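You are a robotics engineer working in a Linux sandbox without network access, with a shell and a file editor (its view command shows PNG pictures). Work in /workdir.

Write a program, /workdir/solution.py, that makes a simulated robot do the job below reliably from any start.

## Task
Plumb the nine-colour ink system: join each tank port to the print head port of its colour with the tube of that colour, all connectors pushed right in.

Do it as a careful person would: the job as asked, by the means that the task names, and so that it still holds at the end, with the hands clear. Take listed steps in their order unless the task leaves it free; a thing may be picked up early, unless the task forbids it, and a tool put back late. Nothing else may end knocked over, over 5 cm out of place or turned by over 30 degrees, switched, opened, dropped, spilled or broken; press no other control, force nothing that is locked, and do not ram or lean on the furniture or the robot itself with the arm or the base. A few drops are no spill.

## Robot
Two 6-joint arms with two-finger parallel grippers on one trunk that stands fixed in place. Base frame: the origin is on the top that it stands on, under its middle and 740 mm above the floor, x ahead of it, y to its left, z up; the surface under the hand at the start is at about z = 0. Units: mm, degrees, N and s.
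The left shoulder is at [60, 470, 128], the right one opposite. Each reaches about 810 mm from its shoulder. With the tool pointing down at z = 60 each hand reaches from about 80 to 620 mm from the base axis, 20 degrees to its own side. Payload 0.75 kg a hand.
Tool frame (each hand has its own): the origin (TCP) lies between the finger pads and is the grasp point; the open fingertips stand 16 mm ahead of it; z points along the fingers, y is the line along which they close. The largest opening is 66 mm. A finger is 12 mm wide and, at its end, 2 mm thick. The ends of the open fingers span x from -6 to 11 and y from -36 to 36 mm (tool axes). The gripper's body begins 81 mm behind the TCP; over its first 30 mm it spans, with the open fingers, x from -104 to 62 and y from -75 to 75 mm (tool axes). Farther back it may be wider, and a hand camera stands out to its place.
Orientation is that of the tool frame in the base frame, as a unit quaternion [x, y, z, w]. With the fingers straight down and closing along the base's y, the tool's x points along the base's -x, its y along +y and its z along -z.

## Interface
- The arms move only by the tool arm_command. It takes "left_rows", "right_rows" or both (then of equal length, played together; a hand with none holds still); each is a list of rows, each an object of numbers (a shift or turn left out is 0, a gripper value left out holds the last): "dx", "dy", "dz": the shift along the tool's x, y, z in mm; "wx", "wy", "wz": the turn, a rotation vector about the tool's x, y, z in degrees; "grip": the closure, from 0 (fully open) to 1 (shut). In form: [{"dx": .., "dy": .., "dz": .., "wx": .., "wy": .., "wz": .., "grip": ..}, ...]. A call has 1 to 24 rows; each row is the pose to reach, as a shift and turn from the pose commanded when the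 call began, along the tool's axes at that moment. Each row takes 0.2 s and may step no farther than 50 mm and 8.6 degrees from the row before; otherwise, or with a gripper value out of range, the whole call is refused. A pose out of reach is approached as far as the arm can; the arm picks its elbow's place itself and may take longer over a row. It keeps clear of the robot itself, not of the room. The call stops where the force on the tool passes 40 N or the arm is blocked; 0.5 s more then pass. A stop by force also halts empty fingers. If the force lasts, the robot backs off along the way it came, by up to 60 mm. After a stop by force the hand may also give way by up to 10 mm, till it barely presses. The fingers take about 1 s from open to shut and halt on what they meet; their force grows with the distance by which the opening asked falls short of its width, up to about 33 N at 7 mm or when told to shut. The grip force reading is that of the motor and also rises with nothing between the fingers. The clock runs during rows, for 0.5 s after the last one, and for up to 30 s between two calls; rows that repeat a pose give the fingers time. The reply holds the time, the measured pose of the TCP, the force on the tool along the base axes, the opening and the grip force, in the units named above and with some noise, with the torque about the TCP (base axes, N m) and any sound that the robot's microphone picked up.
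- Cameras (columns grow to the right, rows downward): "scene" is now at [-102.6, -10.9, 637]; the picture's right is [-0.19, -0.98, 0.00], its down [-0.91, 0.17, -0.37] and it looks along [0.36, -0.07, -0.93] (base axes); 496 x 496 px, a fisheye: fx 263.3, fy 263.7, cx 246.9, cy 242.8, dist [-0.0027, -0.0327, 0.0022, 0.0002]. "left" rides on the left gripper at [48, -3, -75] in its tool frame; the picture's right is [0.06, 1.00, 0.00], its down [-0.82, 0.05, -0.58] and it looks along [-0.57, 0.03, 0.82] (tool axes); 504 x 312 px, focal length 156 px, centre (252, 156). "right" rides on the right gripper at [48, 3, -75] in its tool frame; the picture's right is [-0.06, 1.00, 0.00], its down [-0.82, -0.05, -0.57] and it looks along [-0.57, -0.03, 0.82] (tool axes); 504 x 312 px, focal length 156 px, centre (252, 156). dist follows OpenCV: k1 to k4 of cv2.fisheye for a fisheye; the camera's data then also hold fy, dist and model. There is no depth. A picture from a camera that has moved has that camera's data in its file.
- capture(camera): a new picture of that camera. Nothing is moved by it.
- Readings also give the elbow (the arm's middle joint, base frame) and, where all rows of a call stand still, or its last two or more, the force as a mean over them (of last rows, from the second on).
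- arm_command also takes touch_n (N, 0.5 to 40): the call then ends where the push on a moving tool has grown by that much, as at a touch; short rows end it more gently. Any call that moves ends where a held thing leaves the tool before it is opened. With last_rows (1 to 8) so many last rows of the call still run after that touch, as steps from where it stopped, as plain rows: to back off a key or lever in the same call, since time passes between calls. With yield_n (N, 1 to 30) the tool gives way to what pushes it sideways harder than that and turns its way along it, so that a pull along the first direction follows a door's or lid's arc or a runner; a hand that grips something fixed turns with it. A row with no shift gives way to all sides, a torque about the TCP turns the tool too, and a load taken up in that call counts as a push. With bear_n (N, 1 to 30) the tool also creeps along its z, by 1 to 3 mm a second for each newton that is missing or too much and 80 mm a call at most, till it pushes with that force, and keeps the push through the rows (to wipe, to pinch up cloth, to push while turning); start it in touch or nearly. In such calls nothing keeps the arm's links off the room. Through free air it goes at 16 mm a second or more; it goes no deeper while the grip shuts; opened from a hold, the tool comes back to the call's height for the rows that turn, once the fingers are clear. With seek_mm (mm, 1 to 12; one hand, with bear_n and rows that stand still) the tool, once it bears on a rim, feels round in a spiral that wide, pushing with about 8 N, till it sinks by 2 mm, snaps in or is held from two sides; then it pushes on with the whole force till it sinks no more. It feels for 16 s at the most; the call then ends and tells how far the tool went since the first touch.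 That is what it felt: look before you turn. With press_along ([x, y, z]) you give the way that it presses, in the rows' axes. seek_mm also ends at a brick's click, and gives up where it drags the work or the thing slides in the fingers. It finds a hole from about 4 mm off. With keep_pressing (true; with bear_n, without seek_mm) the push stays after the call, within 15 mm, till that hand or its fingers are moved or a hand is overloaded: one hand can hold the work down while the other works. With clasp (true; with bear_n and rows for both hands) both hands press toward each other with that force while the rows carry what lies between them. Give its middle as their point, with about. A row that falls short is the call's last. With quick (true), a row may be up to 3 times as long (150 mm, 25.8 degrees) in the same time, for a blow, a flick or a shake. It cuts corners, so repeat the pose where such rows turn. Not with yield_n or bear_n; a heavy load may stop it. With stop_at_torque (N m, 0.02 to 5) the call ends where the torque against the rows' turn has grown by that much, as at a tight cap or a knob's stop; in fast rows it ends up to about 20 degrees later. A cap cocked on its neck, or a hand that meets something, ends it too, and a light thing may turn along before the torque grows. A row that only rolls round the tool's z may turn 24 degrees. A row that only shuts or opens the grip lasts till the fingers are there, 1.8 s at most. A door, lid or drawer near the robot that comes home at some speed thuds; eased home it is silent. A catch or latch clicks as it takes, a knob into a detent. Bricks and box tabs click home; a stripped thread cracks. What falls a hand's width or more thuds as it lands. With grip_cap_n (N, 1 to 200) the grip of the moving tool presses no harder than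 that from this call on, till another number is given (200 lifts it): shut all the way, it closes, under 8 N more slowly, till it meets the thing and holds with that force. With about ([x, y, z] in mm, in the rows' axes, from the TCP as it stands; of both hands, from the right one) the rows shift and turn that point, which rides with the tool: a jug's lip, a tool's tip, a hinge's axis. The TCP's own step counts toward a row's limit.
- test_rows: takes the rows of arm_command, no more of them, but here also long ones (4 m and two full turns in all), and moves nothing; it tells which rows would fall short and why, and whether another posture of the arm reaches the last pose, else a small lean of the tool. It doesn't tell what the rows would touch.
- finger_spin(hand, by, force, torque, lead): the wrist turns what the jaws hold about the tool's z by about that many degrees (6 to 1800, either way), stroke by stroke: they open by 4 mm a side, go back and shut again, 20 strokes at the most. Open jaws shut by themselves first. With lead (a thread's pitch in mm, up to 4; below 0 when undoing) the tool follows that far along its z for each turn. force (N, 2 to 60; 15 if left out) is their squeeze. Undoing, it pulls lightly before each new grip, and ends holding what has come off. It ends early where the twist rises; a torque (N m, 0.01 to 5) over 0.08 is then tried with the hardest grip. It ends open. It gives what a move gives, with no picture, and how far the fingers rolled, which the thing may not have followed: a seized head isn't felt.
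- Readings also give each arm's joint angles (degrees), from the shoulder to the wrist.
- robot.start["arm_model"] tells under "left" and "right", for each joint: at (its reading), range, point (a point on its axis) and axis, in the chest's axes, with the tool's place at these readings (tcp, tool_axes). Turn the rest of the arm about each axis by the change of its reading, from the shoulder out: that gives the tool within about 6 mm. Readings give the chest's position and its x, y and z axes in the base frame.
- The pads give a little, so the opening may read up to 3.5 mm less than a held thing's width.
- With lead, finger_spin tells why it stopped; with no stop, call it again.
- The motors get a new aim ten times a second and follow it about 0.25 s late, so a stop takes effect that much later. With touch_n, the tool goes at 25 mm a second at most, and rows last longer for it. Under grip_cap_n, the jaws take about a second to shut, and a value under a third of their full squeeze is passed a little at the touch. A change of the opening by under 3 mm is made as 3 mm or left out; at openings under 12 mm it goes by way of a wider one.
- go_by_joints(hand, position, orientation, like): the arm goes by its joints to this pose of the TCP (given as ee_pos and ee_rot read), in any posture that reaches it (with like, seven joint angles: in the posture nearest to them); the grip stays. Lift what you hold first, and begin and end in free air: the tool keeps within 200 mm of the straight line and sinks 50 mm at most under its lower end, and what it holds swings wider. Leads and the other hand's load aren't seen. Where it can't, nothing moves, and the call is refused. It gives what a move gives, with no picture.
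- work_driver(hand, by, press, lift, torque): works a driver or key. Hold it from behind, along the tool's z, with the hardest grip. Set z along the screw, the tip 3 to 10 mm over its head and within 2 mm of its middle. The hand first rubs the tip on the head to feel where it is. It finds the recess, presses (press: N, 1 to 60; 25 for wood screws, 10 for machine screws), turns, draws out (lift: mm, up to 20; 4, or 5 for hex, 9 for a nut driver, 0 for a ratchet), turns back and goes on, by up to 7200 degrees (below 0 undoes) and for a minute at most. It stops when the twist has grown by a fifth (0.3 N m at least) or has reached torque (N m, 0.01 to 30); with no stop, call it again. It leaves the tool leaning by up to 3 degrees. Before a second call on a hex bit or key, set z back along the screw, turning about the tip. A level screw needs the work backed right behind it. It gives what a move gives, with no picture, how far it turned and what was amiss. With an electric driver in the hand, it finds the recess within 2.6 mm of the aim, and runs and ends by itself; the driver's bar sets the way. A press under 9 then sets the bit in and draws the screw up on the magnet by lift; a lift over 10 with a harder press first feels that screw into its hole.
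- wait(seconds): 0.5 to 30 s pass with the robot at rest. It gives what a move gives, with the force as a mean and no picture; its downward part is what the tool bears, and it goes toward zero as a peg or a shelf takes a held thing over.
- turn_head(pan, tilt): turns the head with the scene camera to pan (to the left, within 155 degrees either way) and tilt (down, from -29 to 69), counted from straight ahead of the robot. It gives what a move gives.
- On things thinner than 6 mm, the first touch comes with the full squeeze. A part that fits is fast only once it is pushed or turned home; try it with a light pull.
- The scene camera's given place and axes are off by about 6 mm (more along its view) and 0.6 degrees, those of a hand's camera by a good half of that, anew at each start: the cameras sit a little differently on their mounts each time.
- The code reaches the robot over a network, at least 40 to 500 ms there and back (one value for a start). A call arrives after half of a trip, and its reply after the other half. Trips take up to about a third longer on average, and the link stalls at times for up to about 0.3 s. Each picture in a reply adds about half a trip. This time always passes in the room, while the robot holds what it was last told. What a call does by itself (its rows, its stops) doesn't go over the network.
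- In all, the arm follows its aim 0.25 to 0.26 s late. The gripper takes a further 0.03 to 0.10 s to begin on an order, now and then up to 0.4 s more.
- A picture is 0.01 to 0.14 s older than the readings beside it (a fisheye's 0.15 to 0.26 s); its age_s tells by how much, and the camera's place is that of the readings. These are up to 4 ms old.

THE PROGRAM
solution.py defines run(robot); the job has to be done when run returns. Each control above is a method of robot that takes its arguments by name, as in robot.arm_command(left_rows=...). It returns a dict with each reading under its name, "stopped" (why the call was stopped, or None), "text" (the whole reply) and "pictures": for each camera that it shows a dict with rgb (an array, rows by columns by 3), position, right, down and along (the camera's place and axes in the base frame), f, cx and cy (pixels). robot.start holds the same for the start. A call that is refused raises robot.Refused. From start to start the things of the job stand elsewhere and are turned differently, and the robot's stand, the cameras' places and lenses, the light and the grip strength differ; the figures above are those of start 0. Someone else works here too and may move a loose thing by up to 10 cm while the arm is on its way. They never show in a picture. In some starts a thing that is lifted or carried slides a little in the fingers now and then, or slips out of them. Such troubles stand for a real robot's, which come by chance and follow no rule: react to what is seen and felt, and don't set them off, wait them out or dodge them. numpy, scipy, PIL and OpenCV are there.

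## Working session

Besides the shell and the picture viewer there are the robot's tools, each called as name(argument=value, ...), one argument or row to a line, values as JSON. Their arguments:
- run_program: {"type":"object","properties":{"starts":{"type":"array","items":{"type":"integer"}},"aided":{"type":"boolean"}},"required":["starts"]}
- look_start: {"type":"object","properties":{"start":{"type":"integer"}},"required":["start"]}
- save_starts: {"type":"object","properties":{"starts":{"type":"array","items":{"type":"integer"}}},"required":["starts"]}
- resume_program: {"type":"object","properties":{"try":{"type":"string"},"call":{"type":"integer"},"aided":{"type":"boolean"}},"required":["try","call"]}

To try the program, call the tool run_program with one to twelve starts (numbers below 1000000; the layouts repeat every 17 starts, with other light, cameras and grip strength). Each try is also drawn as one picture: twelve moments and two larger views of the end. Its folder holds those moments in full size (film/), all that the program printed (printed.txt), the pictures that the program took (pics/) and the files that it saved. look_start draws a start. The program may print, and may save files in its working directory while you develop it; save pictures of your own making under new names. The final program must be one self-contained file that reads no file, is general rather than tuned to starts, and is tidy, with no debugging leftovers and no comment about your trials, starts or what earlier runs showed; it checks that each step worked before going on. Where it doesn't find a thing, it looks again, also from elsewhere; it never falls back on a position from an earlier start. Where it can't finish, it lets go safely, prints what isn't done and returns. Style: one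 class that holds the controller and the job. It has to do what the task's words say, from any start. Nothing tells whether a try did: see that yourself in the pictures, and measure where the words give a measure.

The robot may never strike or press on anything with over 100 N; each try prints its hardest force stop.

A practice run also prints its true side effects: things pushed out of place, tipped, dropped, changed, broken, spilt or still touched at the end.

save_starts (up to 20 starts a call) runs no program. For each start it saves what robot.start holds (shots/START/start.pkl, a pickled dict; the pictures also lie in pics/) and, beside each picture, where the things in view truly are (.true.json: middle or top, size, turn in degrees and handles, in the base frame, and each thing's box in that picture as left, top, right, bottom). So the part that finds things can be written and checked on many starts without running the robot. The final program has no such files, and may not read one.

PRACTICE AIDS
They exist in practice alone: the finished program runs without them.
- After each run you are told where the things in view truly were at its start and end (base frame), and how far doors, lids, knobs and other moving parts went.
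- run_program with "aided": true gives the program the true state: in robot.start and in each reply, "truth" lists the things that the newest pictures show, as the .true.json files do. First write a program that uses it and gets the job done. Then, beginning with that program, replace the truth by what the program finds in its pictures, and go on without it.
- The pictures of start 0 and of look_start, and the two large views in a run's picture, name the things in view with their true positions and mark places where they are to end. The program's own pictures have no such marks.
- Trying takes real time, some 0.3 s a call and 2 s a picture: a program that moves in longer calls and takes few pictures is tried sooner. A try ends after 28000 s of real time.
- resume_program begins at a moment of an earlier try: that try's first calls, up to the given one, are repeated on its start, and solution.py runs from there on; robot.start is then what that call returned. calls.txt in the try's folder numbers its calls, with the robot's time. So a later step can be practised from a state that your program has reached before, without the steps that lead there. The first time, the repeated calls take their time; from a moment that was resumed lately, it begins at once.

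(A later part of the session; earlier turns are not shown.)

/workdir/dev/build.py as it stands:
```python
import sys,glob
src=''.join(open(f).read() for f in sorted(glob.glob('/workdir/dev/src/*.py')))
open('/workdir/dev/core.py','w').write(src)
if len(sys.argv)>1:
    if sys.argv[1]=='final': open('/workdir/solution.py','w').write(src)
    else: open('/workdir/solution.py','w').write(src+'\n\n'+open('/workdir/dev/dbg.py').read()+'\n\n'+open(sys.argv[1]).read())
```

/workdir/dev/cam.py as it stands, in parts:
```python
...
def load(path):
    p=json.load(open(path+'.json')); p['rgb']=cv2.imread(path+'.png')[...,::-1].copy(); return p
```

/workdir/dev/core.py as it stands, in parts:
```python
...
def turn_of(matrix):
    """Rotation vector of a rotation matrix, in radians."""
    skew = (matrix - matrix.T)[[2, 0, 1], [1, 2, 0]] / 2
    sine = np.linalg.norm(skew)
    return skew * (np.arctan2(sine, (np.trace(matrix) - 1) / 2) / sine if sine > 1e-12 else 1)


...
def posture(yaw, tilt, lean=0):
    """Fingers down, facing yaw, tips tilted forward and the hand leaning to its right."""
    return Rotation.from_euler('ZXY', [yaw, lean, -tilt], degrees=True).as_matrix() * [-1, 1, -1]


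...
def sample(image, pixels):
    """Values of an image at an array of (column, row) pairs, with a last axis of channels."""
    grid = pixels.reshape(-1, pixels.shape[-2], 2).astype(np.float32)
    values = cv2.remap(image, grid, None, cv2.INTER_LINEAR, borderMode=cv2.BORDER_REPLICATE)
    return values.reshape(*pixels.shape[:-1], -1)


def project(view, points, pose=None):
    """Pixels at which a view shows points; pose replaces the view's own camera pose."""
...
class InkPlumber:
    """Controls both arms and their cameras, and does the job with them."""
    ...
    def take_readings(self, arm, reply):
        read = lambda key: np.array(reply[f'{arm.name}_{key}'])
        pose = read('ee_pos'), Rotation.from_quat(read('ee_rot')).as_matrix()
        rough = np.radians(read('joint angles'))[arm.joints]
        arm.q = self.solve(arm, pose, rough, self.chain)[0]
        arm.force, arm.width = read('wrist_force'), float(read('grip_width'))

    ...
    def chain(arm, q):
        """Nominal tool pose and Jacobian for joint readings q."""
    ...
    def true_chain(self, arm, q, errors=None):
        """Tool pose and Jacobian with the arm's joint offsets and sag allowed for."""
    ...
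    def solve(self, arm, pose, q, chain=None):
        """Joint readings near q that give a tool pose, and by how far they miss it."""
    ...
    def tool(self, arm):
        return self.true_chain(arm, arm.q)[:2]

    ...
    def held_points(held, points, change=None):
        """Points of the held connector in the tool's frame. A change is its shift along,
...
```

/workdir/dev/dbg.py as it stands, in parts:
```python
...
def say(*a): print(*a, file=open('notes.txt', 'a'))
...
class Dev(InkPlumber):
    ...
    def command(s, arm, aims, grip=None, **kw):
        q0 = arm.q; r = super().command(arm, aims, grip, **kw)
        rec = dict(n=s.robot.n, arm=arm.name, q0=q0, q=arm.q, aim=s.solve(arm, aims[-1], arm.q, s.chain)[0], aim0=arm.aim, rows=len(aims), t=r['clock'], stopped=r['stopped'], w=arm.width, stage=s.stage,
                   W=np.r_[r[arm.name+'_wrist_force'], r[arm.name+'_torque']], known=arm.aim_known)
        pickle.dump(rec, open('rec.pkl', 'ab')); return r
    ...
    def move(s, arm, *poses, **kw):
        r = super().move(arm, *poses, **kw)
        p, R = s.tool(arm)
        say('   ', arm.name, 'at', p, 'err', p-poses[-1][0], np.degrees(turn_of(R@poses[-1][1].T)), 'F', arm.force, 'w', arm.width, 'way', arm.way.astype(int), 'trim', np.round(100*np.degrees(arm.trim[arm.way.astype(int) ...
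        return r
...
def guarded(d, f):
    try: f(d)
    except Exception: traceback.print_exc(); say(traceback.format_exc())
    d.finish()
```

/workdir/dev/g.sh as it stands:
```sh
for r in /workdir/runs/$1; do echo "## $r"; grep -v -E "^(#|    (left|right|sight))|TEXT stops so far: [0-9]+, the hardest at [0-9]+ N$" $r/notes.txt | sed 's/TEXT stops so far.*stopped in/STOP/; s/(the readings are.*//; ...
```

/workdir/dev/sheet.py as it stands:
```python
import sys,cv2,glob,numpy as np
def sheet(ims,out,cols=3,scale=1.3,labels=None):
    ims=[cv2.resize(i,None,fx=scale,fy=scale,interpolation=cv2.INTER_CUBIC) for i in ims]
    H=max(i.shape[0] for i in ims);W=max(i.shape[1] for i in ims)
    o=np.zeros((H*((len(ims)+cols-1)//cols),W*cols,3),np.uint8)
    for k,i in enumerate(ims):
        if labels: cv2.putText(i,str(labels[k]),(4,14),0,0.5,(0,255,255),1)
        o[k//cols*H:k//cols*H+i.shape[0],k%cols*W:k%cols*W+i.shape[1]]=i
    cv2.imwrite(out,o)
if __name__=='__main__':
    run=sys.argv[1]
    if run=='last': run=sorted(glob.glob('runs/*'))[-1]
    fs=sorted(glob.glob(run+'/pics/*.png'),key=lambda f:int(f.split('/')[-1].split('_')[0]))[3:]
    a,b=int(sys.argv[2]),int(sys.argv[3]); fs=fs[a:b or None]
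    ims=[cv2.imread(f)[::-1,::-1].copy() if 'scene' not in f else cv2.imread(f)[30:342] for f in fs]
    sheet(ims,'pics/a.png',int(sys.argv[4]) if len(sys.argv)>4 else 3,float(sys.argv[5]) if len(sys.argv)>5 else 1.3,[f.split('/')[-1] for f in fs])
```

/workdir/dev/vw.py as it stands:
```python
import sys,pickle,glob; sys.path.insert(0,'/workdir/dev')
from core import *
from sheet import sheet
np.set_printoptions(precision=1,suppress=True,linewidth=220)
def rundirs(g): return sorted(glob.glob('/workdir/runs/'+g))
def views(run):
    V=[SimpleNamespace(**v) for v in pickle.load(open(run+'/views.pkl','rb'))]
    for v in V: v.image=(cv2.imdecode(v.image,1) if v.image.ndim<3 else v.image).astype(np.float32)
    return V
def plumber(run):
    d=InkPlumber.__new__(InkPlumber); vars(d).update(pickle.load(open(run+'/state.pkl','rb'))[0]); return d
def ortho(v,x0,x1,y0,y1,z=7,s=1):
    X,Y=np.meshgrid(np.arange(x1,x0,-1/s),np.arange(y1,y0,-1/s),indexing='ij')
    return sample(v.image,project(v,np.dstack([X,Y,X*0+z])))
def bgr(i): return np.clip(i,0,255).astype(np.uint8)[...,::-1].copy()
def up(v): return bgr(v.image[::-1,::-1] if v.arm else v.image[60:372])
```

```bash
cd /workdir; cat >> dev/vw.py <<'E'

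def recs(run):
    f=open(run+'/rec.pkl','rb'); R=[]
    while True:
        try: R.append(SimpleNamespace(**pickle.load(f)))
        except EOFError: return R
def bare(s=0):
    return InkPlumber(SimpleNamespace(start=pickle.load(open('/workdir/shots/%d/start.pkl'%s,'rb'))))
E
cat > dev/t9.py <<'E'
from vw import *
np.set_printoptions(precision=2)
for s in (0,1,3):
  d=bare(s)
  for arm in d.arms:
    R=[r for r in recs('runs/017_start%d'%s) if r.arm==arm.name]
    for r in R:
        r.tau=-d.chain(arm,r.q)[2].T@np.r_[r.W[:3]/1000,r.W[3:]]; r.e=np.degrees(r.aim-r.q); r.dq=np.degrees(r.q-r.q0)
    P=[r for r in R if r.stage=='press' and r.known and not r.stopped]
    T=np.array([r.tau for r in P]);E=np.array([r.e for r in P])
    out=[]
    for j in range(6):
        c=np.polyfit(E[:,j],T[:,j],1); out.append((c[0]*57.3,np.std(T[:,j]-np.polyval(c,E[:,j])),np.ptp(E[:,j])))
    print(s,arm.name,len(P),'K',np.array(out)[:,0].round(),'res',np.array(out)[:,1],'span',np.array(out)[:,2])
    F=[r for r in R if r.stage=='free']
    if s==0 and arm.side<0 or s==3 and arm.side>0:
      for r in F[:22]+[r for r in R if r.stage in('after','again')]: print(r.stage[0],r.rows,np.degrees(r.q).round().astype(int),(r.dq*100).astype(int),(r.e*100).round().astype(int),(r.tau*100).round().astype(int))
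E
python3 dev/t9.py
```

```text
0 left 4 K [133. 227. 277.  95. 152.  13.] res [0.34 1.41 0.04 0.15 0.61 0.01] span [1.62 1.29 1.13 1.02 1.39 2.86]
0 right 4 K [153. 169. 338.  52. 165.  25.] res [0.32 2.31 0.65 0.29 1.29 0.06] span [1.15 1.55 1.53 1.17 1.35 0.68]
f 16 [ 52  31  76 -15  89 139] [ 5140  5014 -1465 -1443 -1995 13917] [ 10 -12 -25  -1  16  20] [-48 123 111   4  10   0]
f 3 [ 52  32  77 -15  88 140] [   2   66   78  -19 -123   56] [  8 -15 -12 -19 -10   2] [19 80 89 19 15  2]
f 3 [ 52  32  77 -15  87 140] [ -3  46  37  -6 -83  -5] [-15 -21   1 -14 -15  31] [-16  82  84   2  12   2]
f 3 [ 52  32  78 -15  86 140] [ -1  16  59   0 -74  26] [-14  -9 -26 -16   1  20] [  2 115  97  16   2  -1]
f 3 [ 52  32  78 -15  86 140] [ -9  27  -7   0 -28  30] [ -5 -23 -73 -16   1  -2] [  51  -16 -182    1 -143   -2]
f 3 [ 52  32  77 -14  88 140] [ 19 -76 -71  33 187 -46] [   1 -247  -84  -12   19  -25] [  -7 -171  -31  -18   72    1]
f 3 [ 52  32  78 -15  86 140] [ -12   72   53  -13 -172   11] [-12 -19  15 -36 -15  32] [-31 140 119   4   8   2]
f 16 [ 53  26  87 -10  39  64] [  184  -660   904   413 -4649 -7631] [-15 -18   9 -30 -39  13] [  0 181 174   8  53   0]
f 3 [ 53  27  85 -10  40  63] [ -94  116 -164   67   86 -122] [-20 -26 -78  25  -9 -56] [  -2  -63 -273  -12 -151    0]
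f 3 [52 28 84 -9 41 62] [ -58   66 -108   49   31  -93] [-19 -26 -83  26  -5 -56] [   4  -49 -251   -7 -142    2]
f 3 [51 28 83 -9 41 61] [-47  48 -94  73  25 -96] [ -9 -30 -65 -15 -64 -22] [ -38  -50 -244  -18 -154   -1]
f 3 [51 28 83 -8 41 60] [-23  11 -27  11  -3 -89] [ -5 -18 -77 -46 -48  38] [  40   25 -196    4 -145    1]
f 3 [ 52  27  85 -10  40  62] [ 112  -87  173 -131  -81  214] [   4 -263   11    3  -30    7] [  8   6 282  16 174   2]
f 3 [51 28 83 -9 41 60] [-118   86 -143  115   72 -150] [   2  -17 -106    6   21  -27] [  12  -72 -257  -12 -142   -3]
f 14 [ 61  50  39 -16 104 131] [ 1019  2152 -4377  -770  6322  7024] [   7 -198   78    1  -65   12] [-65 125 225  10 178   1]
f 3 [ 61  51  43 -16 101 131] [ -16   73  312    0 -287   45] [ -3   9 -68 -24  50  19] [-44 155 127  12  37   0]
f 3 [ 61  51  43 -16 100 131] [ 14  31  66 -11 -65  37] [  8  -9 -44  -6  16  11] [  2 151 122  21  35   4]
f 3 [ 61  51  43 -16 100 132] [ -3  42  19  29 -37  28] [-14 -41  -7   4 -10   1] [ 47  68 -26  28 -73   1]
f 3 [ 61  51  44 -16 100 132] [  0  15  47  -7 -39  -2] [-14 -50 -27 -23  -3 -17] [-63 157 176   2  88   2]
f 3 [ 61  51  43 -16 101 131] [-10 -88 -86 -12 153 -58] [  -4 -255 -154  -19   65   -7] [ -60 -188  -75  -42   44    1]
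f 3 [ 61  51  43 -16 100 131] [   2   93   18   29 -108   35] [ 20 -55  41  -3 -47  35] [ 39  67  16  26 -29   4]
f 15 [ 54  27  83 -20  57  64] [ -680 -2464  3966  -386 -4307 -6793] [-11  13 -26 -36   6  30] [-65 160 158   1  49   0]
a 3 [ 30  -5 101   0  83  30] [-210  213 -842   -8  609 -219] [  33  118 -117  -16   54   31] [ -15  -61 -260  -16 -123   -3]
a 3 [ 32  -6 109   0  77  32] [ 213 -140  757    1 -684  213] [  18 -188   29  -18  -43   20] [ -9  24 231 -11 123   2]
a 3 [ 30  -4 101   0  83  30] [-197  170 -771  -10  607 -195] [  7  10 -94  -8  15   4] [   8  -17 -215    8 -117   -1]
1 left 2 K [-216.  441.  830. -612.  125.   62.] res [0. 0. 0. 0. 0. 0.] span [0.07 0.55 0.1  0.01 0.65 0.15]
1 right 3 K [ 80. 449. 364. -70. 116.  -2.] res [0.16 0.61 0.48 0.16 0.21 0.07] span [0.23 1.04 0.38 0.28 1.32 0.11]
3 left 4 K [141. 170. 338.  50. 142.  17.] res [0.09 1.89 0.32 0.32 1.26 0.08] span [1.16 1.73 1.35 1.01 1.56 1.87]
f 15 [ 37   7 113 -22  69 121] [   28  1752  2885 -2177 -3767  8435] [-18  -7  -6 -29   3   1] [ -3  96 123  23  15  -4]
f 3 [ 37   8 114 -22  67 121] [  -4   90   88  -27 -167   68] [-14   3 -10 -29   0   6] [-26 102 117   6  11  -3]
f 3 [ 37   9 114 -22  66 122] [   1   56   56  -30 -119   40] [-15   9 -19 -16  17  12] [-28 102 116   7  11   0]
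f 3 [ 37  10 114 -23  65 122] [  1  68   8 -15 -48  31] [-17 -17   3 -13  -2  11] [-32 101  93   5  -4  -1]
f 3 [ 37  10 115 -22  65 122] [ -7  18   7   7 -22  13] [-10 -14  10 -27 -13  12] [-14  81  42   5 -30   4]
f 3 [ 37   9 114 -22  67 122] [   5 -106  -48   47  206  -63] [  11 -182  -88   -8   10  -31] [   1 -161 -145  -27    8    4]
f 3 [ 37  10 115 -22  65 122] [  -4  114   50  -41 -220   23] [ 15 -23   8 -33   1  52] [-18  78 121  14  23   0]
f 14 [ 37   5 116 -20  42  49] [    0  -488   152   285 -2278 -7240] [-28 -12  22  10 -37 -37] [-18 110 138   9  33  -2]
f 3 [ 35   6 115 -18  43  47] [-115  124 -143  126   31 -204] [-10  -3 -85 -27   8  -2] [ -15  -73 -287  -33 -132    1]
f 3 [ 35   7 113 -18  42  46] [ -55   93 -118  -10  -31 -105] [-11 -16 -78 -21  -7  21] [  43  -25 -176   -9 -110   -4]
f 3 [ 35   8 113 -18  43  46] [-19  43 -45   4  19  10] [ -28   -5 -107   31   43  -43] [ -16  -46 -239  -30 -114    0]
f 3 [ 35   8 113 -18  43  46] [ -9  26 -38  -5  18   2] [ -37   -5 -106   47   29  -71] [ -15  -42 -237  -26 -116    0]
f 3 [ 35   7 114 -19  42  47] [  52 -129  167  -12  -73   63] [  28 -175  -17  -29   18   30] [-31   7 259  16 140   0]
f 3 [ 34   8 112 -18  43  46] [ -92  137 -183   86   79 -141] [  2 -12 -90 -27  23   6] [   8   -7 -157  -20  -93   -4]
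f 16 [ 36 -21 144 -19  70 131] [  189 -2904  3148  -178  2719  8581] [-16  18   9 -29 -16   9] [-13  60 116  13 -11  -1]
f 3 [ 36 -19 145 -20  68 132] [  -9  158   97  -21 -230   92] [ -7   5  24 -41 -30  10] [ -5  61  99  14 -18  -1]
f 3 [ 36 -19 146 -20  66 133] [  -6   83   70  -13 -171   32] [ 26  16  18 -50  -8  36] [ -8  60 129  19   0  -1]
f 3 [ 36 -18 146 -20  65 133] [  4  46  42 -16 -98   8] [ 22  34  18 -50  -9  68] [ 1 34 75 17 -8  2]
f 3 [ 36 -18 146 -20  64 133] [  0  33  25  -7 -52  36] [ 22  34  13 -51  -7  52] [  3  50 118  24   6  -2]
f 3 [ 36 -19 145 -20  67 132] [ 18 -90 -94  30 269 -73] [   3 -131  -68   -5   34   -5] [  -8  -72 -112  -33   32    3]
f 3 [ 36 -18 146 -20  65 134] [  16   97   87  -68 -243  150] [-39  27  20 -13 -33 -25] [-26  57 137   0   7  -1]
f 16 [ 14  -5 129  -9  35  20] [ -2259   1274  -1755   1140  -2961 -11369] [-33  -4   2   9 -26 -35] [-28 119 129  -5  30  -3]
a 3 [-22  -9 106   0  83 -23] [ 167  219 -819    2  589  166] [ -29   85 -108   24   39   41] [  19  -82 -252   11 -101   -1]
a 4 [-24 -11 114   0  77 -24] [-188 -190  788    7 -645 -189] [ -20 -156   18   14  -15   13] [-27  33 250 -11 126  -2]
a 3 [-23  -9 106   0  83 -22] [ 113  209 -786   -3  612  182] [ 41  14 -98 -18  22   9] [   2  -84 -269    4 -109   -1]
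3 right 3 K [-524.  411.  407.   10.  100.  -53.] res [0.27 0.75 0.15 0.05 0.2  0.  ] span [0.07 1.07 0.43 0.49 1.44 0.23]
```

```bash
cd /workdir; grep -v "^#" runs/011_start0/notes.txt | cut -c1-110 | head -44; python3 - <<'E'
import pickle
s=pickle.load(open('shots/3/start.pkl','rb')); print(s['left_ee_rot'],s['right_ee_rot'],s['right_joint angles'],s['right_ee_pos'])
E
```

```text
    right at [ 396.7 -203.6  123.4] err [-3.3 -3.6  3.4] [-0.3  0.4  0.6] F [-4.  -4.6 -1.7] w 65.9 way [ 1  1
    right at [ 432.6 -200.3   71.8] err [ 2.6 -0.3  1.8] [ 0.  -0.2 -0.3] F [-4.3 -4.3  0.7] w 65.9 way [-1  1
 [0 0 0 0 0 0] [-14 -61  90  68 -61 -51] [ 432.6 -200.3   71.8] [-4.3 -4.3  0.7]
wait [ -6  22 -16 -18 -27  21] [-14 -61  90  68 -61 -51] [ 434.3 -199.6   71.3] [-4.5 -3.9  0.9]
wait [-13  20 -16  -5 -39  -3] [-14 -61  90  68 -61 -51] [ 434.6 -199.6   71.4] [-2.6 -3.2  0.5]
wait [-14  24 -22  -5 -37  -5] [-14 -61  90  68 -61 -51] [ 434.8 -199.5   71.4] [-3.3 -2.6  1.7]
wait [-14  27 -27  -4 -36  -7] [-14 -61  90  68 -61 -51] [ 435.  -199.4   71.4] [-3.3 -2.3  1.3]
noop [-11  27 -23 -18 -45   7] [-14 -61  90  68 -61 -51] [ 435.1 -199.2   71.4] [-2.3 -1.1  0.8]
noop [-12  28 -25 -18 -44   6] [-14 -61  90  68 -61 -51] [ 435.2 -199.2   71.4] [-2.5 -1.3  1.5]
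noop [-13  29 -27 -17 -44   5] [-14 -61  90  68 -61 -51] [ 435.3 -199.2   71.4] [-2.1 -2.2  1.3]
noop [ -9  30 -25 -19 -44  10] [-14 -61  90  68 -61 -51] [ 435.1 -199.    71.3] [-2.1 -2.2  0.1]
noop [ -9  32 -29 -18 -43   9] [-14 -61  90  68 -61 -51] [ 435.2 -198.9   71.3] [-1.6 -2.2  1.1]
noop [ -9  33 -28 -19 -45  10] [-14 -61  90  68 -61 -51] [ 435.1 -198.9   71.2] [-1.5 -1.2  0.1]
fwd [-10  34 -30 -19 -45   9] [-24 -51  80  58 -71 -41] [ 435.3 -198.9   71.2] [-1.8 -0.9  1.4]
fwd [-10  35 -29 -19 -46  10] [-34 -41  70  48 -81 -31] [ 435.2 -198.9   71.1] [-1.8 -0.3  1.1]
fwd [-10  37 -32 -20 -43  21] [-44 -31  60  38 -91 -21] [ 435.4 -198.9   71.1] [-1.5 -2.   1.1]
fwd [-10  38 -32 -21 -45  22] [ -54  -21   50   28 -101  -11] [ 435.3 -198.9   71. ] [-2.4 -1.7  1.8]
fwd [-11  39 -34 -20 -45  20] [ -64  -11   40   18 -111   -1] [ 435.5 -198.9   71. ] [-2.1 -1.1  1. ]
fwd [-11  40 -33 -21 -46  21] [ -74   -1   30    8 -121    9] [ 435.4 -198.9   70.9] [-1.7 -1.2  0.5]
fwd [-12  42 -34 -21 -48  21] [ -84    9   20   -2 -131   19] [ 435.5 -198.9   70.8] [-1.7 -0.7  0.7]
fwd [-12  42 -34 -21 -48  21] [ -94   19   10  -12 -141   29] [ 435.5 -198.9   70.8] [-0.9 -1.1  1.1]
wait [-15  45 -34 -21 -51  19] [ -94   19   10  -12 -141   29] [ 435.7 -199.    70.6] [-1.4 -1.1  1. ]
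wait [-16  47 -35 -21 -52  18] [ -94   19   10  -12 -141   29] [ 435.8 -199.    70.5] [-0.5 -1.9  1.7]
wait [-16  49 -34 -22 -55  20] [ -94   19   10  -12 -141   29] [ 435.8 -199.    70.3] [-0.8 -0.7  1.2]
back [-16  49 -34 -22 -55  20] [ -74   -1   30    8 -121    9] [ 435.8 -199.    70.3] [-0.8 -0.8  0.3]
back [-20  52 -39  -8 -48   5] [ -54  -21   50   28 -101  -11] [ 435.9 -199.2   70.2] [-1.5 -0.3  1.4]
back [-22  52 -39  -6 -50  -9] [-34 -41  70  48 -81 -31] [ 436.  -199.2   70.2] [-0.5 -1.9  1.7]
back [-22  53 -39  -6 -52  -8] [-14 -61  90  68 -61 -51] [ 436.  -199.2   70.1] [-1.2 -1.3  0.2]
back [-23  55 -40  -6 -52 -10] [  6 -81 110  88 -41 -71] [ 436.1 -199.2   70.1] [-0.8  0.2  0.3]
back [-23  55 -40  -6 -52 -10] [  26 -101  130  108  -21  -91] [ 436.1 -199.2   70.1] [-0.9 -0.8  0.5]
back [-23  55 -40  -6 -53  -9] [  46 -121  150  128   -1 -111] [ 436.1 -199.2   70. ] [-0.8 -1.2  0.4]
back [-19  60 -46 -15 -41  -2] [  66 -141  170  148   19 -131] [ 436.1 -199.2   70. ] [-1.1 -0.9  0.6]
back [-19  61 -46 -16 -42  -1] [  86 -161  190  168   39 -151] [ 436.1 -199.2   69.9] [-1.3  0.  -0.3]
back [-19  61 -46 -16 -42  -1] [ 106 -181  210  188   59 -171] [ 436.1 -199.2   69.9] [-1.6 -0.7  0.4]
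back [-19  62 -45 -16 -44   0] [ 126 -201  230  208   79 -191] [ 436.1 -199.2   69.8] [-0.2  0.4  0.5]
back [-19  62 -45 -16 -44   0] [ 146 -221  250  228   99 -211] [ 436.1 -199.2   69.8] [-0.2 -1.3  0.2]
back [-19  63 -44 -17 -45   0] [ 166 -241  270  248  119 -231] [ 436.1 -199.2   69.7] [-0.8 -0.2  0.3]
back [-19  63 -44 -17 -45   0] [ 186 -261  290  268  139 -251] [ 436.1 -199.2   69.7] [-0.6  0.2  0.5]
wait [-20  65 -45 -17 -47   0] [ 186 -261  290  268  139 -251] [ 436.2 -199.2   69.6] [-1.3  0.2  0.4]
wait [-21  63 -38 -18 -52   1] [ 186 -261  290  268  139 -251] [ 436.  -199.4   69.4] [-0.4 -1.2  1. ]
wait [-22  63 -36 -19 -54   1] [ 186 -261  290  268  139 -251] [ 436.  -199.5   69.3] [-0.6 -0.4  0.6]
[0.0, 1.0, 0.003, -0.004] [-0.002, 1.0, -0.001, -0.004] [0.1, -19.2, 0.0, 90.8, -0.1, 108.9, -0.2] [300.6, -470.1, 326.1]
```

```bash
cd /workdir; cat > dev/t9.py <<'E'
from vw import *
np.set_printoptions(precision=2)
for s in (0,1,3):
  d=bare(s)
  for arm in d.arms:
    R=[r for r in recs('runs/017_start%d'%s) if r.arm==arm.name and r.stage=='free' and r.rows==3]
    A=[];B=[];rows=[]
    for r in R:
        p,X,J=d.chain(arm,r.q); r.e=np.degrees(r.aim-r.q); r.dq=np.degrees(r.q-r.q0)
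        if np.abs(r.dq[1:3]).min()<.4: continue
        w=np.tanh(r.dq/.15); lev=J[2]; L=np.array([0,abs(lev[1])/400,abs(lev[2])/300,lev[3]/200,lev[4]/200,0]); 
        reach=np.linalg.norm((p-200*X[:,2]-arm.points[0])[:2])/400
        M=np.zeros((6,12))
        M[range(6),range(6)]=w*[1,reach,1,1,1,1]; M[1,6]=reach; M[2,7]=1; M[3,8]=L[3]; M[4,9]=L[4]; M[1,10]=1; M[1,11]=w[1]
        Wt=np.diag([1,1,1,57.3,57.3,57.3])@J/57.3
        A.append(Wt@M);B.append(Wt@r.e)
    A=np.concatenate(A);B=np.concatenate(B); w=np.tile([2,2,2,4,4,4],len(B)//6)
    x=np.linalg.lstsq(A*w[:,None],B*w,rcond=None)[0]; res=(B-A@x).reshape(-1,6)
    print(s,arm.name,len(res),x,'res',res.std(0))
    if s==0 and arm.side<0: print(res[:16])
E
python3 dev/t9.py
```

```text
0 left 38 [ 0.16  0.86  0.42  0.09  0.21  0.08 -1.74 -0.34  0.42  0.38  0.51  0.16] res [0.53 0.53 0.53 0.15 0.17 0.16]
0 right 32 [ 0.11  0.49  0.4   0.08  0.1   0.11 -1.22 -0.45  0.54  0.24  0.11  0.55] res [0.51 0.63 0.78 0.21 0.13 0.15]
[[-0.01  0.7  -0.36  0.05  0.    0.16]
 [ 0.47 -0.77 -0.61 -0.14  0.08  0.06]
 [ 0.34 -1.12 -1.06 -0.2  -0.14 -0.19]
 [ 0.19 -0.28  0.36  0.04 -0.02  0.23]
 [ 0.17 -0.17  0.52  0.03 -0.02  0.24]
 [ 0.62  0.81  0.71  0.28 -0.46  0.26]
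 [-0.04 -0.54  0.86  0.16  0.04 -0.08]
 [-0.73  1.05  0.71 -0.08 -0.01  0.22]
 [-0.29  0.11 -0.9  -0.35  0.06 -0.16]
 [-0.09  0.58  0.48 -0.09  0.04 -0.15]
 [ 0.68 -0.04 -1.36 -0.15  0.1  -0.23]
 [-0.01  0.1  -0.59 -0.37 -0.15 -0.12]
 [ 0.33  0.08 -0.16 -0.23 -0.12 -0.11]
 [-0.21  0.24  0.46  0.21 -0.05  0.19]
 [-0.45  0.19 -0.05  0.05  0.22 -0.07]
 [-0.75  1.05 -0.24 -0.01  0.06  0.26]]
1 left 42 [ 0.13  0.5   0.37  0.16  0.2   0.11 -1.19 -0.33  0.14  0.39  0.04  0.44] res [0.54 0.82 0.72 0.11 0.15 0.13]
1 right 29 [ 0.08  0.43  0.34 -0.01  0.1   0.05 -0.93 -0.27  0.15  0.36 -0.34  0.68] res [0.85 0.6  0.73 0.19 0.18 0.15]
3 left 40 [ 0.16  0.77  0.47  0.12  0.14  0.18 -1.56 -0.32  0.63  0.34  0.33  0.19] res [0.51 0.44 0.58 0.17 0.15 0.16]
3 right 32 [ 0.11  0.34  0.46  0.12  0.31  0.17 -1.06 -0.4   0.06  0.27 -0.13  0.73] res [0.56 0.49 0.49 0.11 0.13 0.17]
```

```bash
cd /workdir; cat > dev/e9.py <<'E'
def job(d):
    arm = d.right
    pose = d.tool(arm)[0], posture(0, 0)
    r = d.robot.go_by_joints(hand=arm.name, position=pose[0].tolist(), orientation=Rotation.from_matrix(pose[1]).as_quat().tolist())
    d.take_readings(arm, r); arm.aim = arm.neutral = d.solve(arm, pose, arm.q, d.chain)[0]
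    P = np.array([420, -120, 80.]); R = posture(0, 22)
    d.move(arm, (P, R)); base = d.chain(arm, arm.aim)[:2]
    def go(xs, tag='', **kw):
        A = [(base[0]+[x, 0, 0], base[1]) for x in xs]
        r = d.command(arm, A, **kw); arm.aim = d.solve(arm, A[-1], arm.aim, d.chain)[0]
        if tag:
            p, Q = d.chain(arm, arm.q)[:2]; a = p-A[-1][0], np.degrees(turn_of(Q@base[1].T))
            say('>', tag, np.round(a[0], 1), np.round(a[1]*100).astype(int))
    for i in range(7): go([-16]*2); go([0]*3, 'one')
    for i in range(7): go([-16]*2); go([-8, -4, -2, -1, -.5, 0, 0], 'slow')
    for i in range(5): go([-16, -16, -16, -8, -4, -2, -1, -.5, 0, 0], 'same call')
    for i in range(4): go([-16]*2); go([0], 'nohold'); go([0], '  noop')
    go([-16]*2); go([0]*3, 'one')
    for x in range(1, 13): go([x]*2, 'step1')
    for x in range(1, 9): go([12+3*x]*2, 'step3')
def run(robot): guarded(Dev(robot), job)
E
python3 dev/build.py dev/e9.py
```

```text
(no output)
```

run_program(
  starts=[0],
)

```text
start 0: the program ran to its end; ended at 102 s after 69 calls; force stops 0; side effects: none; picture: runs/018_start0/film.png
truly, at the start (base frame, mm): yellow ink tube middle [183.0, 65.0, 3.0]; yellow tube connector middle [150.0, 356.0, 6.0], turned 6.0 degrees; yellow tube connector middle [215.0, -226.0, 6.0], turned 6.0 degrees; blue ink tube middle [237.0, 171.0, 3.0]; blue tube connector middle [241.0, 464.0, 6.0], turned -1.0 degrees; blue tube connector middle [233.0, -122.0, 6.0], turned -1.0 degrees; orange ink tube middle [278.0, 75.0, 3.0]; orange tube connector middle [276.0, 368.0, 6.0], turned 0.0 degrees; orange tube connector middle [279.0, -218.0, 6.0], turned 0.0 degrees; black ink tube middle [310.0, 134.0, 3.0]; black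 tube connector middle [366.0, 418.0, 6.0], turned -22.0 degrees; black tube connector middle [300.0, -158.0, 6.0], turned 0.0 degrees; pink ink tube middle [306.0, 186.0, 3.0]; pink tube connector middle [283.0, 478.0, 6.0], turned 5.0 degrees; pink tube connector middle [318.0, -107.0, 6.0], turned 2.0 degrees; green ink tube middle [357.0, 117.0, 3.0]
truly, at the end (base frame, mm): yellow ink tube middle [183.0, 65.0, 3.0]; yellow tube connector middle [150.0, 356.0, 6.0], turned 6.0 degrees; yellow tube connector middle [215.0, -226.0, 6.0], turned 6.0 degrees; blue ink tube middle [237.0, 171.0, 3.0]; blue tube connector middle [241.0, 464.0, 6.0], turned -1.0 degrees; blue tube connector middle [233.0, -122.0, 6.0], turned -1.0 degrees; orange ink tube middle [278.0, 75.0, 3.0]; orange tube connector middle [276.0, 368.0, 6.0], turned 0.0 degrees; black ink tube middle [310.0, 134.0, 3.0]; black tube connector middle [366.0, 418.0, 6.0], turned -22.0 degrees; black tube connector middle [300.0, -158.0, 6.0], turned 0.0 degrees; pink ink tube middle [306.0, 186.0, 3.0]; pink tube connector middle [283.0, 478.0, 6.0], turned 5.0 degrees; pink tube connector middle [318.0, -107.0, 6.0], turned 2.0 degrees; green ink tube middle [357.0, 117.0, 3.0]; green tube connector middle [377.0, 408.0, 6.0], turned -13.0 degrees
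```

```bash
cd /workdir; sh dev/g.sh 018*
```

```text
## /workdir/runs/018_start0
one [-3.2 -2.2 -6.6] [-69 77 13]
one [-3.1 -2.6 -7.2] [-69 76 13]
one [-3.5 -2.1 -7.1] [-69 65 13]
one [-3.5 -2.5 -7.1] [-69 76 13]
one [-3. -2.6 -6.8] [-69 77 13]
one [-3.7 -2.3 -7. ] [-69 65 13]
one [-3.1 -2.2 -7.2] [-69 77 13]
slow [-4. -2.9 -8.4] [-94 76 20]
slow [-3.6 -2.1 -7.3] [-80 65 11]
slow [-3.7 -2. -6.9] [-80 77 11]
slow [-3.9 -2.2 -7.4] [-80 65 11]
slow [-3.3 -1.6 -6.4] [-69 77 13]
slow [-3.3 -2.6 -7.4] [-80 77 11]
slow [-3.2 -2.2 -7.3] [-80 65 11]
same call [-3.1 -3.2 -8. ] [-92 77 9]
same call [-3.5 -2.2 -7. ] [-80 65 11]
same call [-4. -3. -8.4] [-94 76 20]
same call [-3.1 -1.9 -7.2] [-69 65 13]
same call [-4.1 -2.6 -8.4] [-94 76 20]
nohold [-3.9 -2.2 -8. ] [-83 65 22]
 noop [-3.2 -2.3 -7.6] [-80 65 11]
nohold [-3.6 -2.5 -8. ] [-94 76 20]
 noop [-3.2 -2.3 -7.6] [-80 77 11]
nohold [-4. -3.9 -9.6] [-94 90 20]
 noop [-3.1 -3.1 -8.1] [-94 76 20]
nohold [-3.9 -2.7 -8.2] [-94 76 20]
 noop [-3.4 -2.5 -7.8] [-80 77 11]
one [-3. -3. -7.8] [-80 65 11]
step1 [-2.6 -2.2 -6.5] [-69 65 13]
step1 [-3.4 -2. -6.6] [-69 65 13]
step1 [-3.2 -2.7 -6.7] [-69 65 13]
step1 [-3.2 -2.9 -6.4] [-69 65 13]
step1 [-3. -2.1 -7.2] [-67 65 2]
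step1 [-3.8 -2. -7. ] [-67 65 2]
step1 [-3.3 -2.4 -6.5] [-69 65 13]
step1 [-3.2 -2.3 -6.2] [-69 65 13]
step1 [-3.2 -2.6 -7.1] [-80 65 11]
step1 [-4. -2.4 -6.9] [-69 65 13]
step1 [-3.7 -1.7 -7.3] [-69 65 13]
step1 [-3.8 -1.8 -7.2] [-69 65 13]
step3 [-3.8 -2.1 -7. ] [-69 65 13]
step3 [-3.9 -2.3 -7. ] [-58 65 16]
step3 [-3.7 -2.4 -6.8] [-58 65 16]
step3 [-3.7 -2.2 -6.8] [-69 65 13]
step3 [-3.6 -2.2 -6.7] [-58 65 16]
step3 [-3.5 -1.1 -6.9] [-58 65 16]
step3 [-3.8 -1.2 -7.1] [-58 65 16]
step3 [-3.9 -1.4 -7.5] [-58 65 16]
```

```bash
cd /workdir; cat > dev/t10.py <<'E'
from vw import *
np.set_printoptions(precision=2)
for lam in (0,1,3,5,10,30):
 out=[]
 for s in (0,1,3):
  d=bare(s); A=[];B=[]
  for arm in d.arms:
    for r in recs('runs/017_start%d'%s):
        if r.arm!=arm.name or not r.known or r.stopped or r.stage=='after': continue
        p,X,J=d.chain(arm,r.q); e=r.aim-r.q; J=J*np.r_[[.001]*3,[1]*3][:,None]
        reach=np.linalg.norm((p-200*X[:,2]-arm.points[0])[:2])/400
        M=np.zeros((6,10)); M[range(6),range(6)]=e; M[1,6]=reach; M[2,7]=1; M[3,8]=J[2,3]*5; M[4,9]=J[2,4]*5
        if lam==0: G=np.linalg.pinv(J[:3].T)
        else: G=np.linalg.solve(J@J.T+np.diag([1e-6]*3+[(lam/10)**2]*3),J)[:3]
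        A.append(-G@M);B.append(r.W[:3])
  A=np.concatenate(A);B=np.concatenate(B); x=np.linalg.lstsq(A,B,rcond=None)[0]
  print(lam,s,x[:6].round(),x[6:],(B-A@x).std().round(2),B.std().round(2))
E
python3 dev/t10.py
```

```text
0 0 [  93.   74.  324.  121.  284. 2184.] [ 0.87  1.98 -1.47 -0.5 ] 2.33 5.03
0 1 [   15.    73.   243.    -7.   227. 79485.] [ 0.94  1.1  -0.13  0.01] 2.46 4.07
0 3 [   79.    84.   281.    76.   240. 10052.] [ 1.04  1.49 -1.04  0.36] 2.54 4.79
1 0 [ 85.  56.  30. -81.  96.  23.] [ 1.11  0.3  -1.26 -1.31] 3.52 5.03
1 1 [14. 52. -4. 25. 98.  5.] [ 1.04 -0.01 -2.38 -1.14] 2.91 4.07
1 3 [ 52.  51.  45.  13. 127.   3.] [ 1.02  0.35 -3.55 -0.75] 3.22 4.79
3 0 [113.  73.  60. -40. 141.   1.] [ 1.09  0.38 -1.96 -1.21] 3.05 5.03
3 1 [ 22.  67.  17.  40. 133.   8.] [ 1.05 -0.03 -2.55 -1.06] 2.66 4.07
3 3 [ 68.  69.  77. 108. 169.  -5.] [ 1.06  0.4  -4.95 -0.34] 2.79 4.79
5 0 [117.  83. 103.  66. 195.  -7.] [ 1.03  0.56 -2.47 -0.66] 2.62 5.03
5 1 [ 28.  76.  57.  -2. 175.   8.] [ 1.01  0.07 -1.57 -0.65] 2.45 4.07
5 3 [ 66.  81. 119. 120. 216.  16.] [ 1.03  0.52 -3.74  0.32] 2.46 4.79
10 0 [112.  80. 204.  92. 277.  -4.] [ 0.9   1.14 -1.74 -0.  ] 2.17 5.03
10 1 [ 23.  78. 148.  -9. 229.  -4.] [ 0.94  0.51 -0.62  0.1 ] 2.31 4.07
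10 3 [ 68.  84. 198.  82. 265.  40.] [ 0.98  0.91 -1.69  0.82] 2.3 4.79
30 0 [ 92.  74. 307. 117. 290.  54.] [ 0.86  1.85 -1.46 -0.44] 2.26 5.03
30 1 [ 14.  74. 232.   2. 232. -46.] [ 0.93  1.03 -0.26  0.04] 2.42 4.07
30 3 [ 74.  84. 269.  74. 248.  75.] [ 1.02  1.39 -1.06  0.43] 2.48 4.79
```

```bash
cd /workdir; cat > dev/t11.py <<'E'
from vw import *
ims=[];L=[]
for run in rundirs('016*'):
  d=plumber(run); last=None
  for v in views(run):
    if not hasattr(v,'held'): continue
    key=tuple(v.held.origin[0])
    if key==last: continue
    last=key
    p,R=d.true_chain(v.arm,v.q)[:2]; h=v.held
    # picture on the plane a=-15 of the fitted connector, pitch removed about the pin
    tip=d.held_points(h,[[12.3,0,4.3]])[0]; cam=R.T@(v.pose[0]-p); ray=tip-cam
    loc=lambda x:(x-h.grasp[0])@h.grasp[1]
    t=(4.3-loc(cam)[2])/(ray@h.grasp[1])[2]; along=loc(cam+t*ray)[0]-12.3
    h.change=np.array([along,h.change[1],0,0,0])
    U,V=np.meshgrid(np.arange(10,-10,-.1),np.arange(10,-12,-.1))
    P=d.held_points(h,np.c_[U.ravel()*0-15,U.ravel(),V.ravel()])@R.T+p
    im=sample(v.image,project(v,P.reshape(*U.shape,3))); im=bgr(255*(im/np.percentile(im,99.5)).clip(0,1)**.8)
    cv2.circle(im,(100,100),65,(0,0,255),1); ims.append(im); L.append('%s:%d %.1f %.1f'%(run[-1],v.n,along,h.grasp[0][2]))
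sheet(ims[:27],'pics/a.png',9,1,L)
E
python3 dev/t11.py
```

```text
(no output)
```

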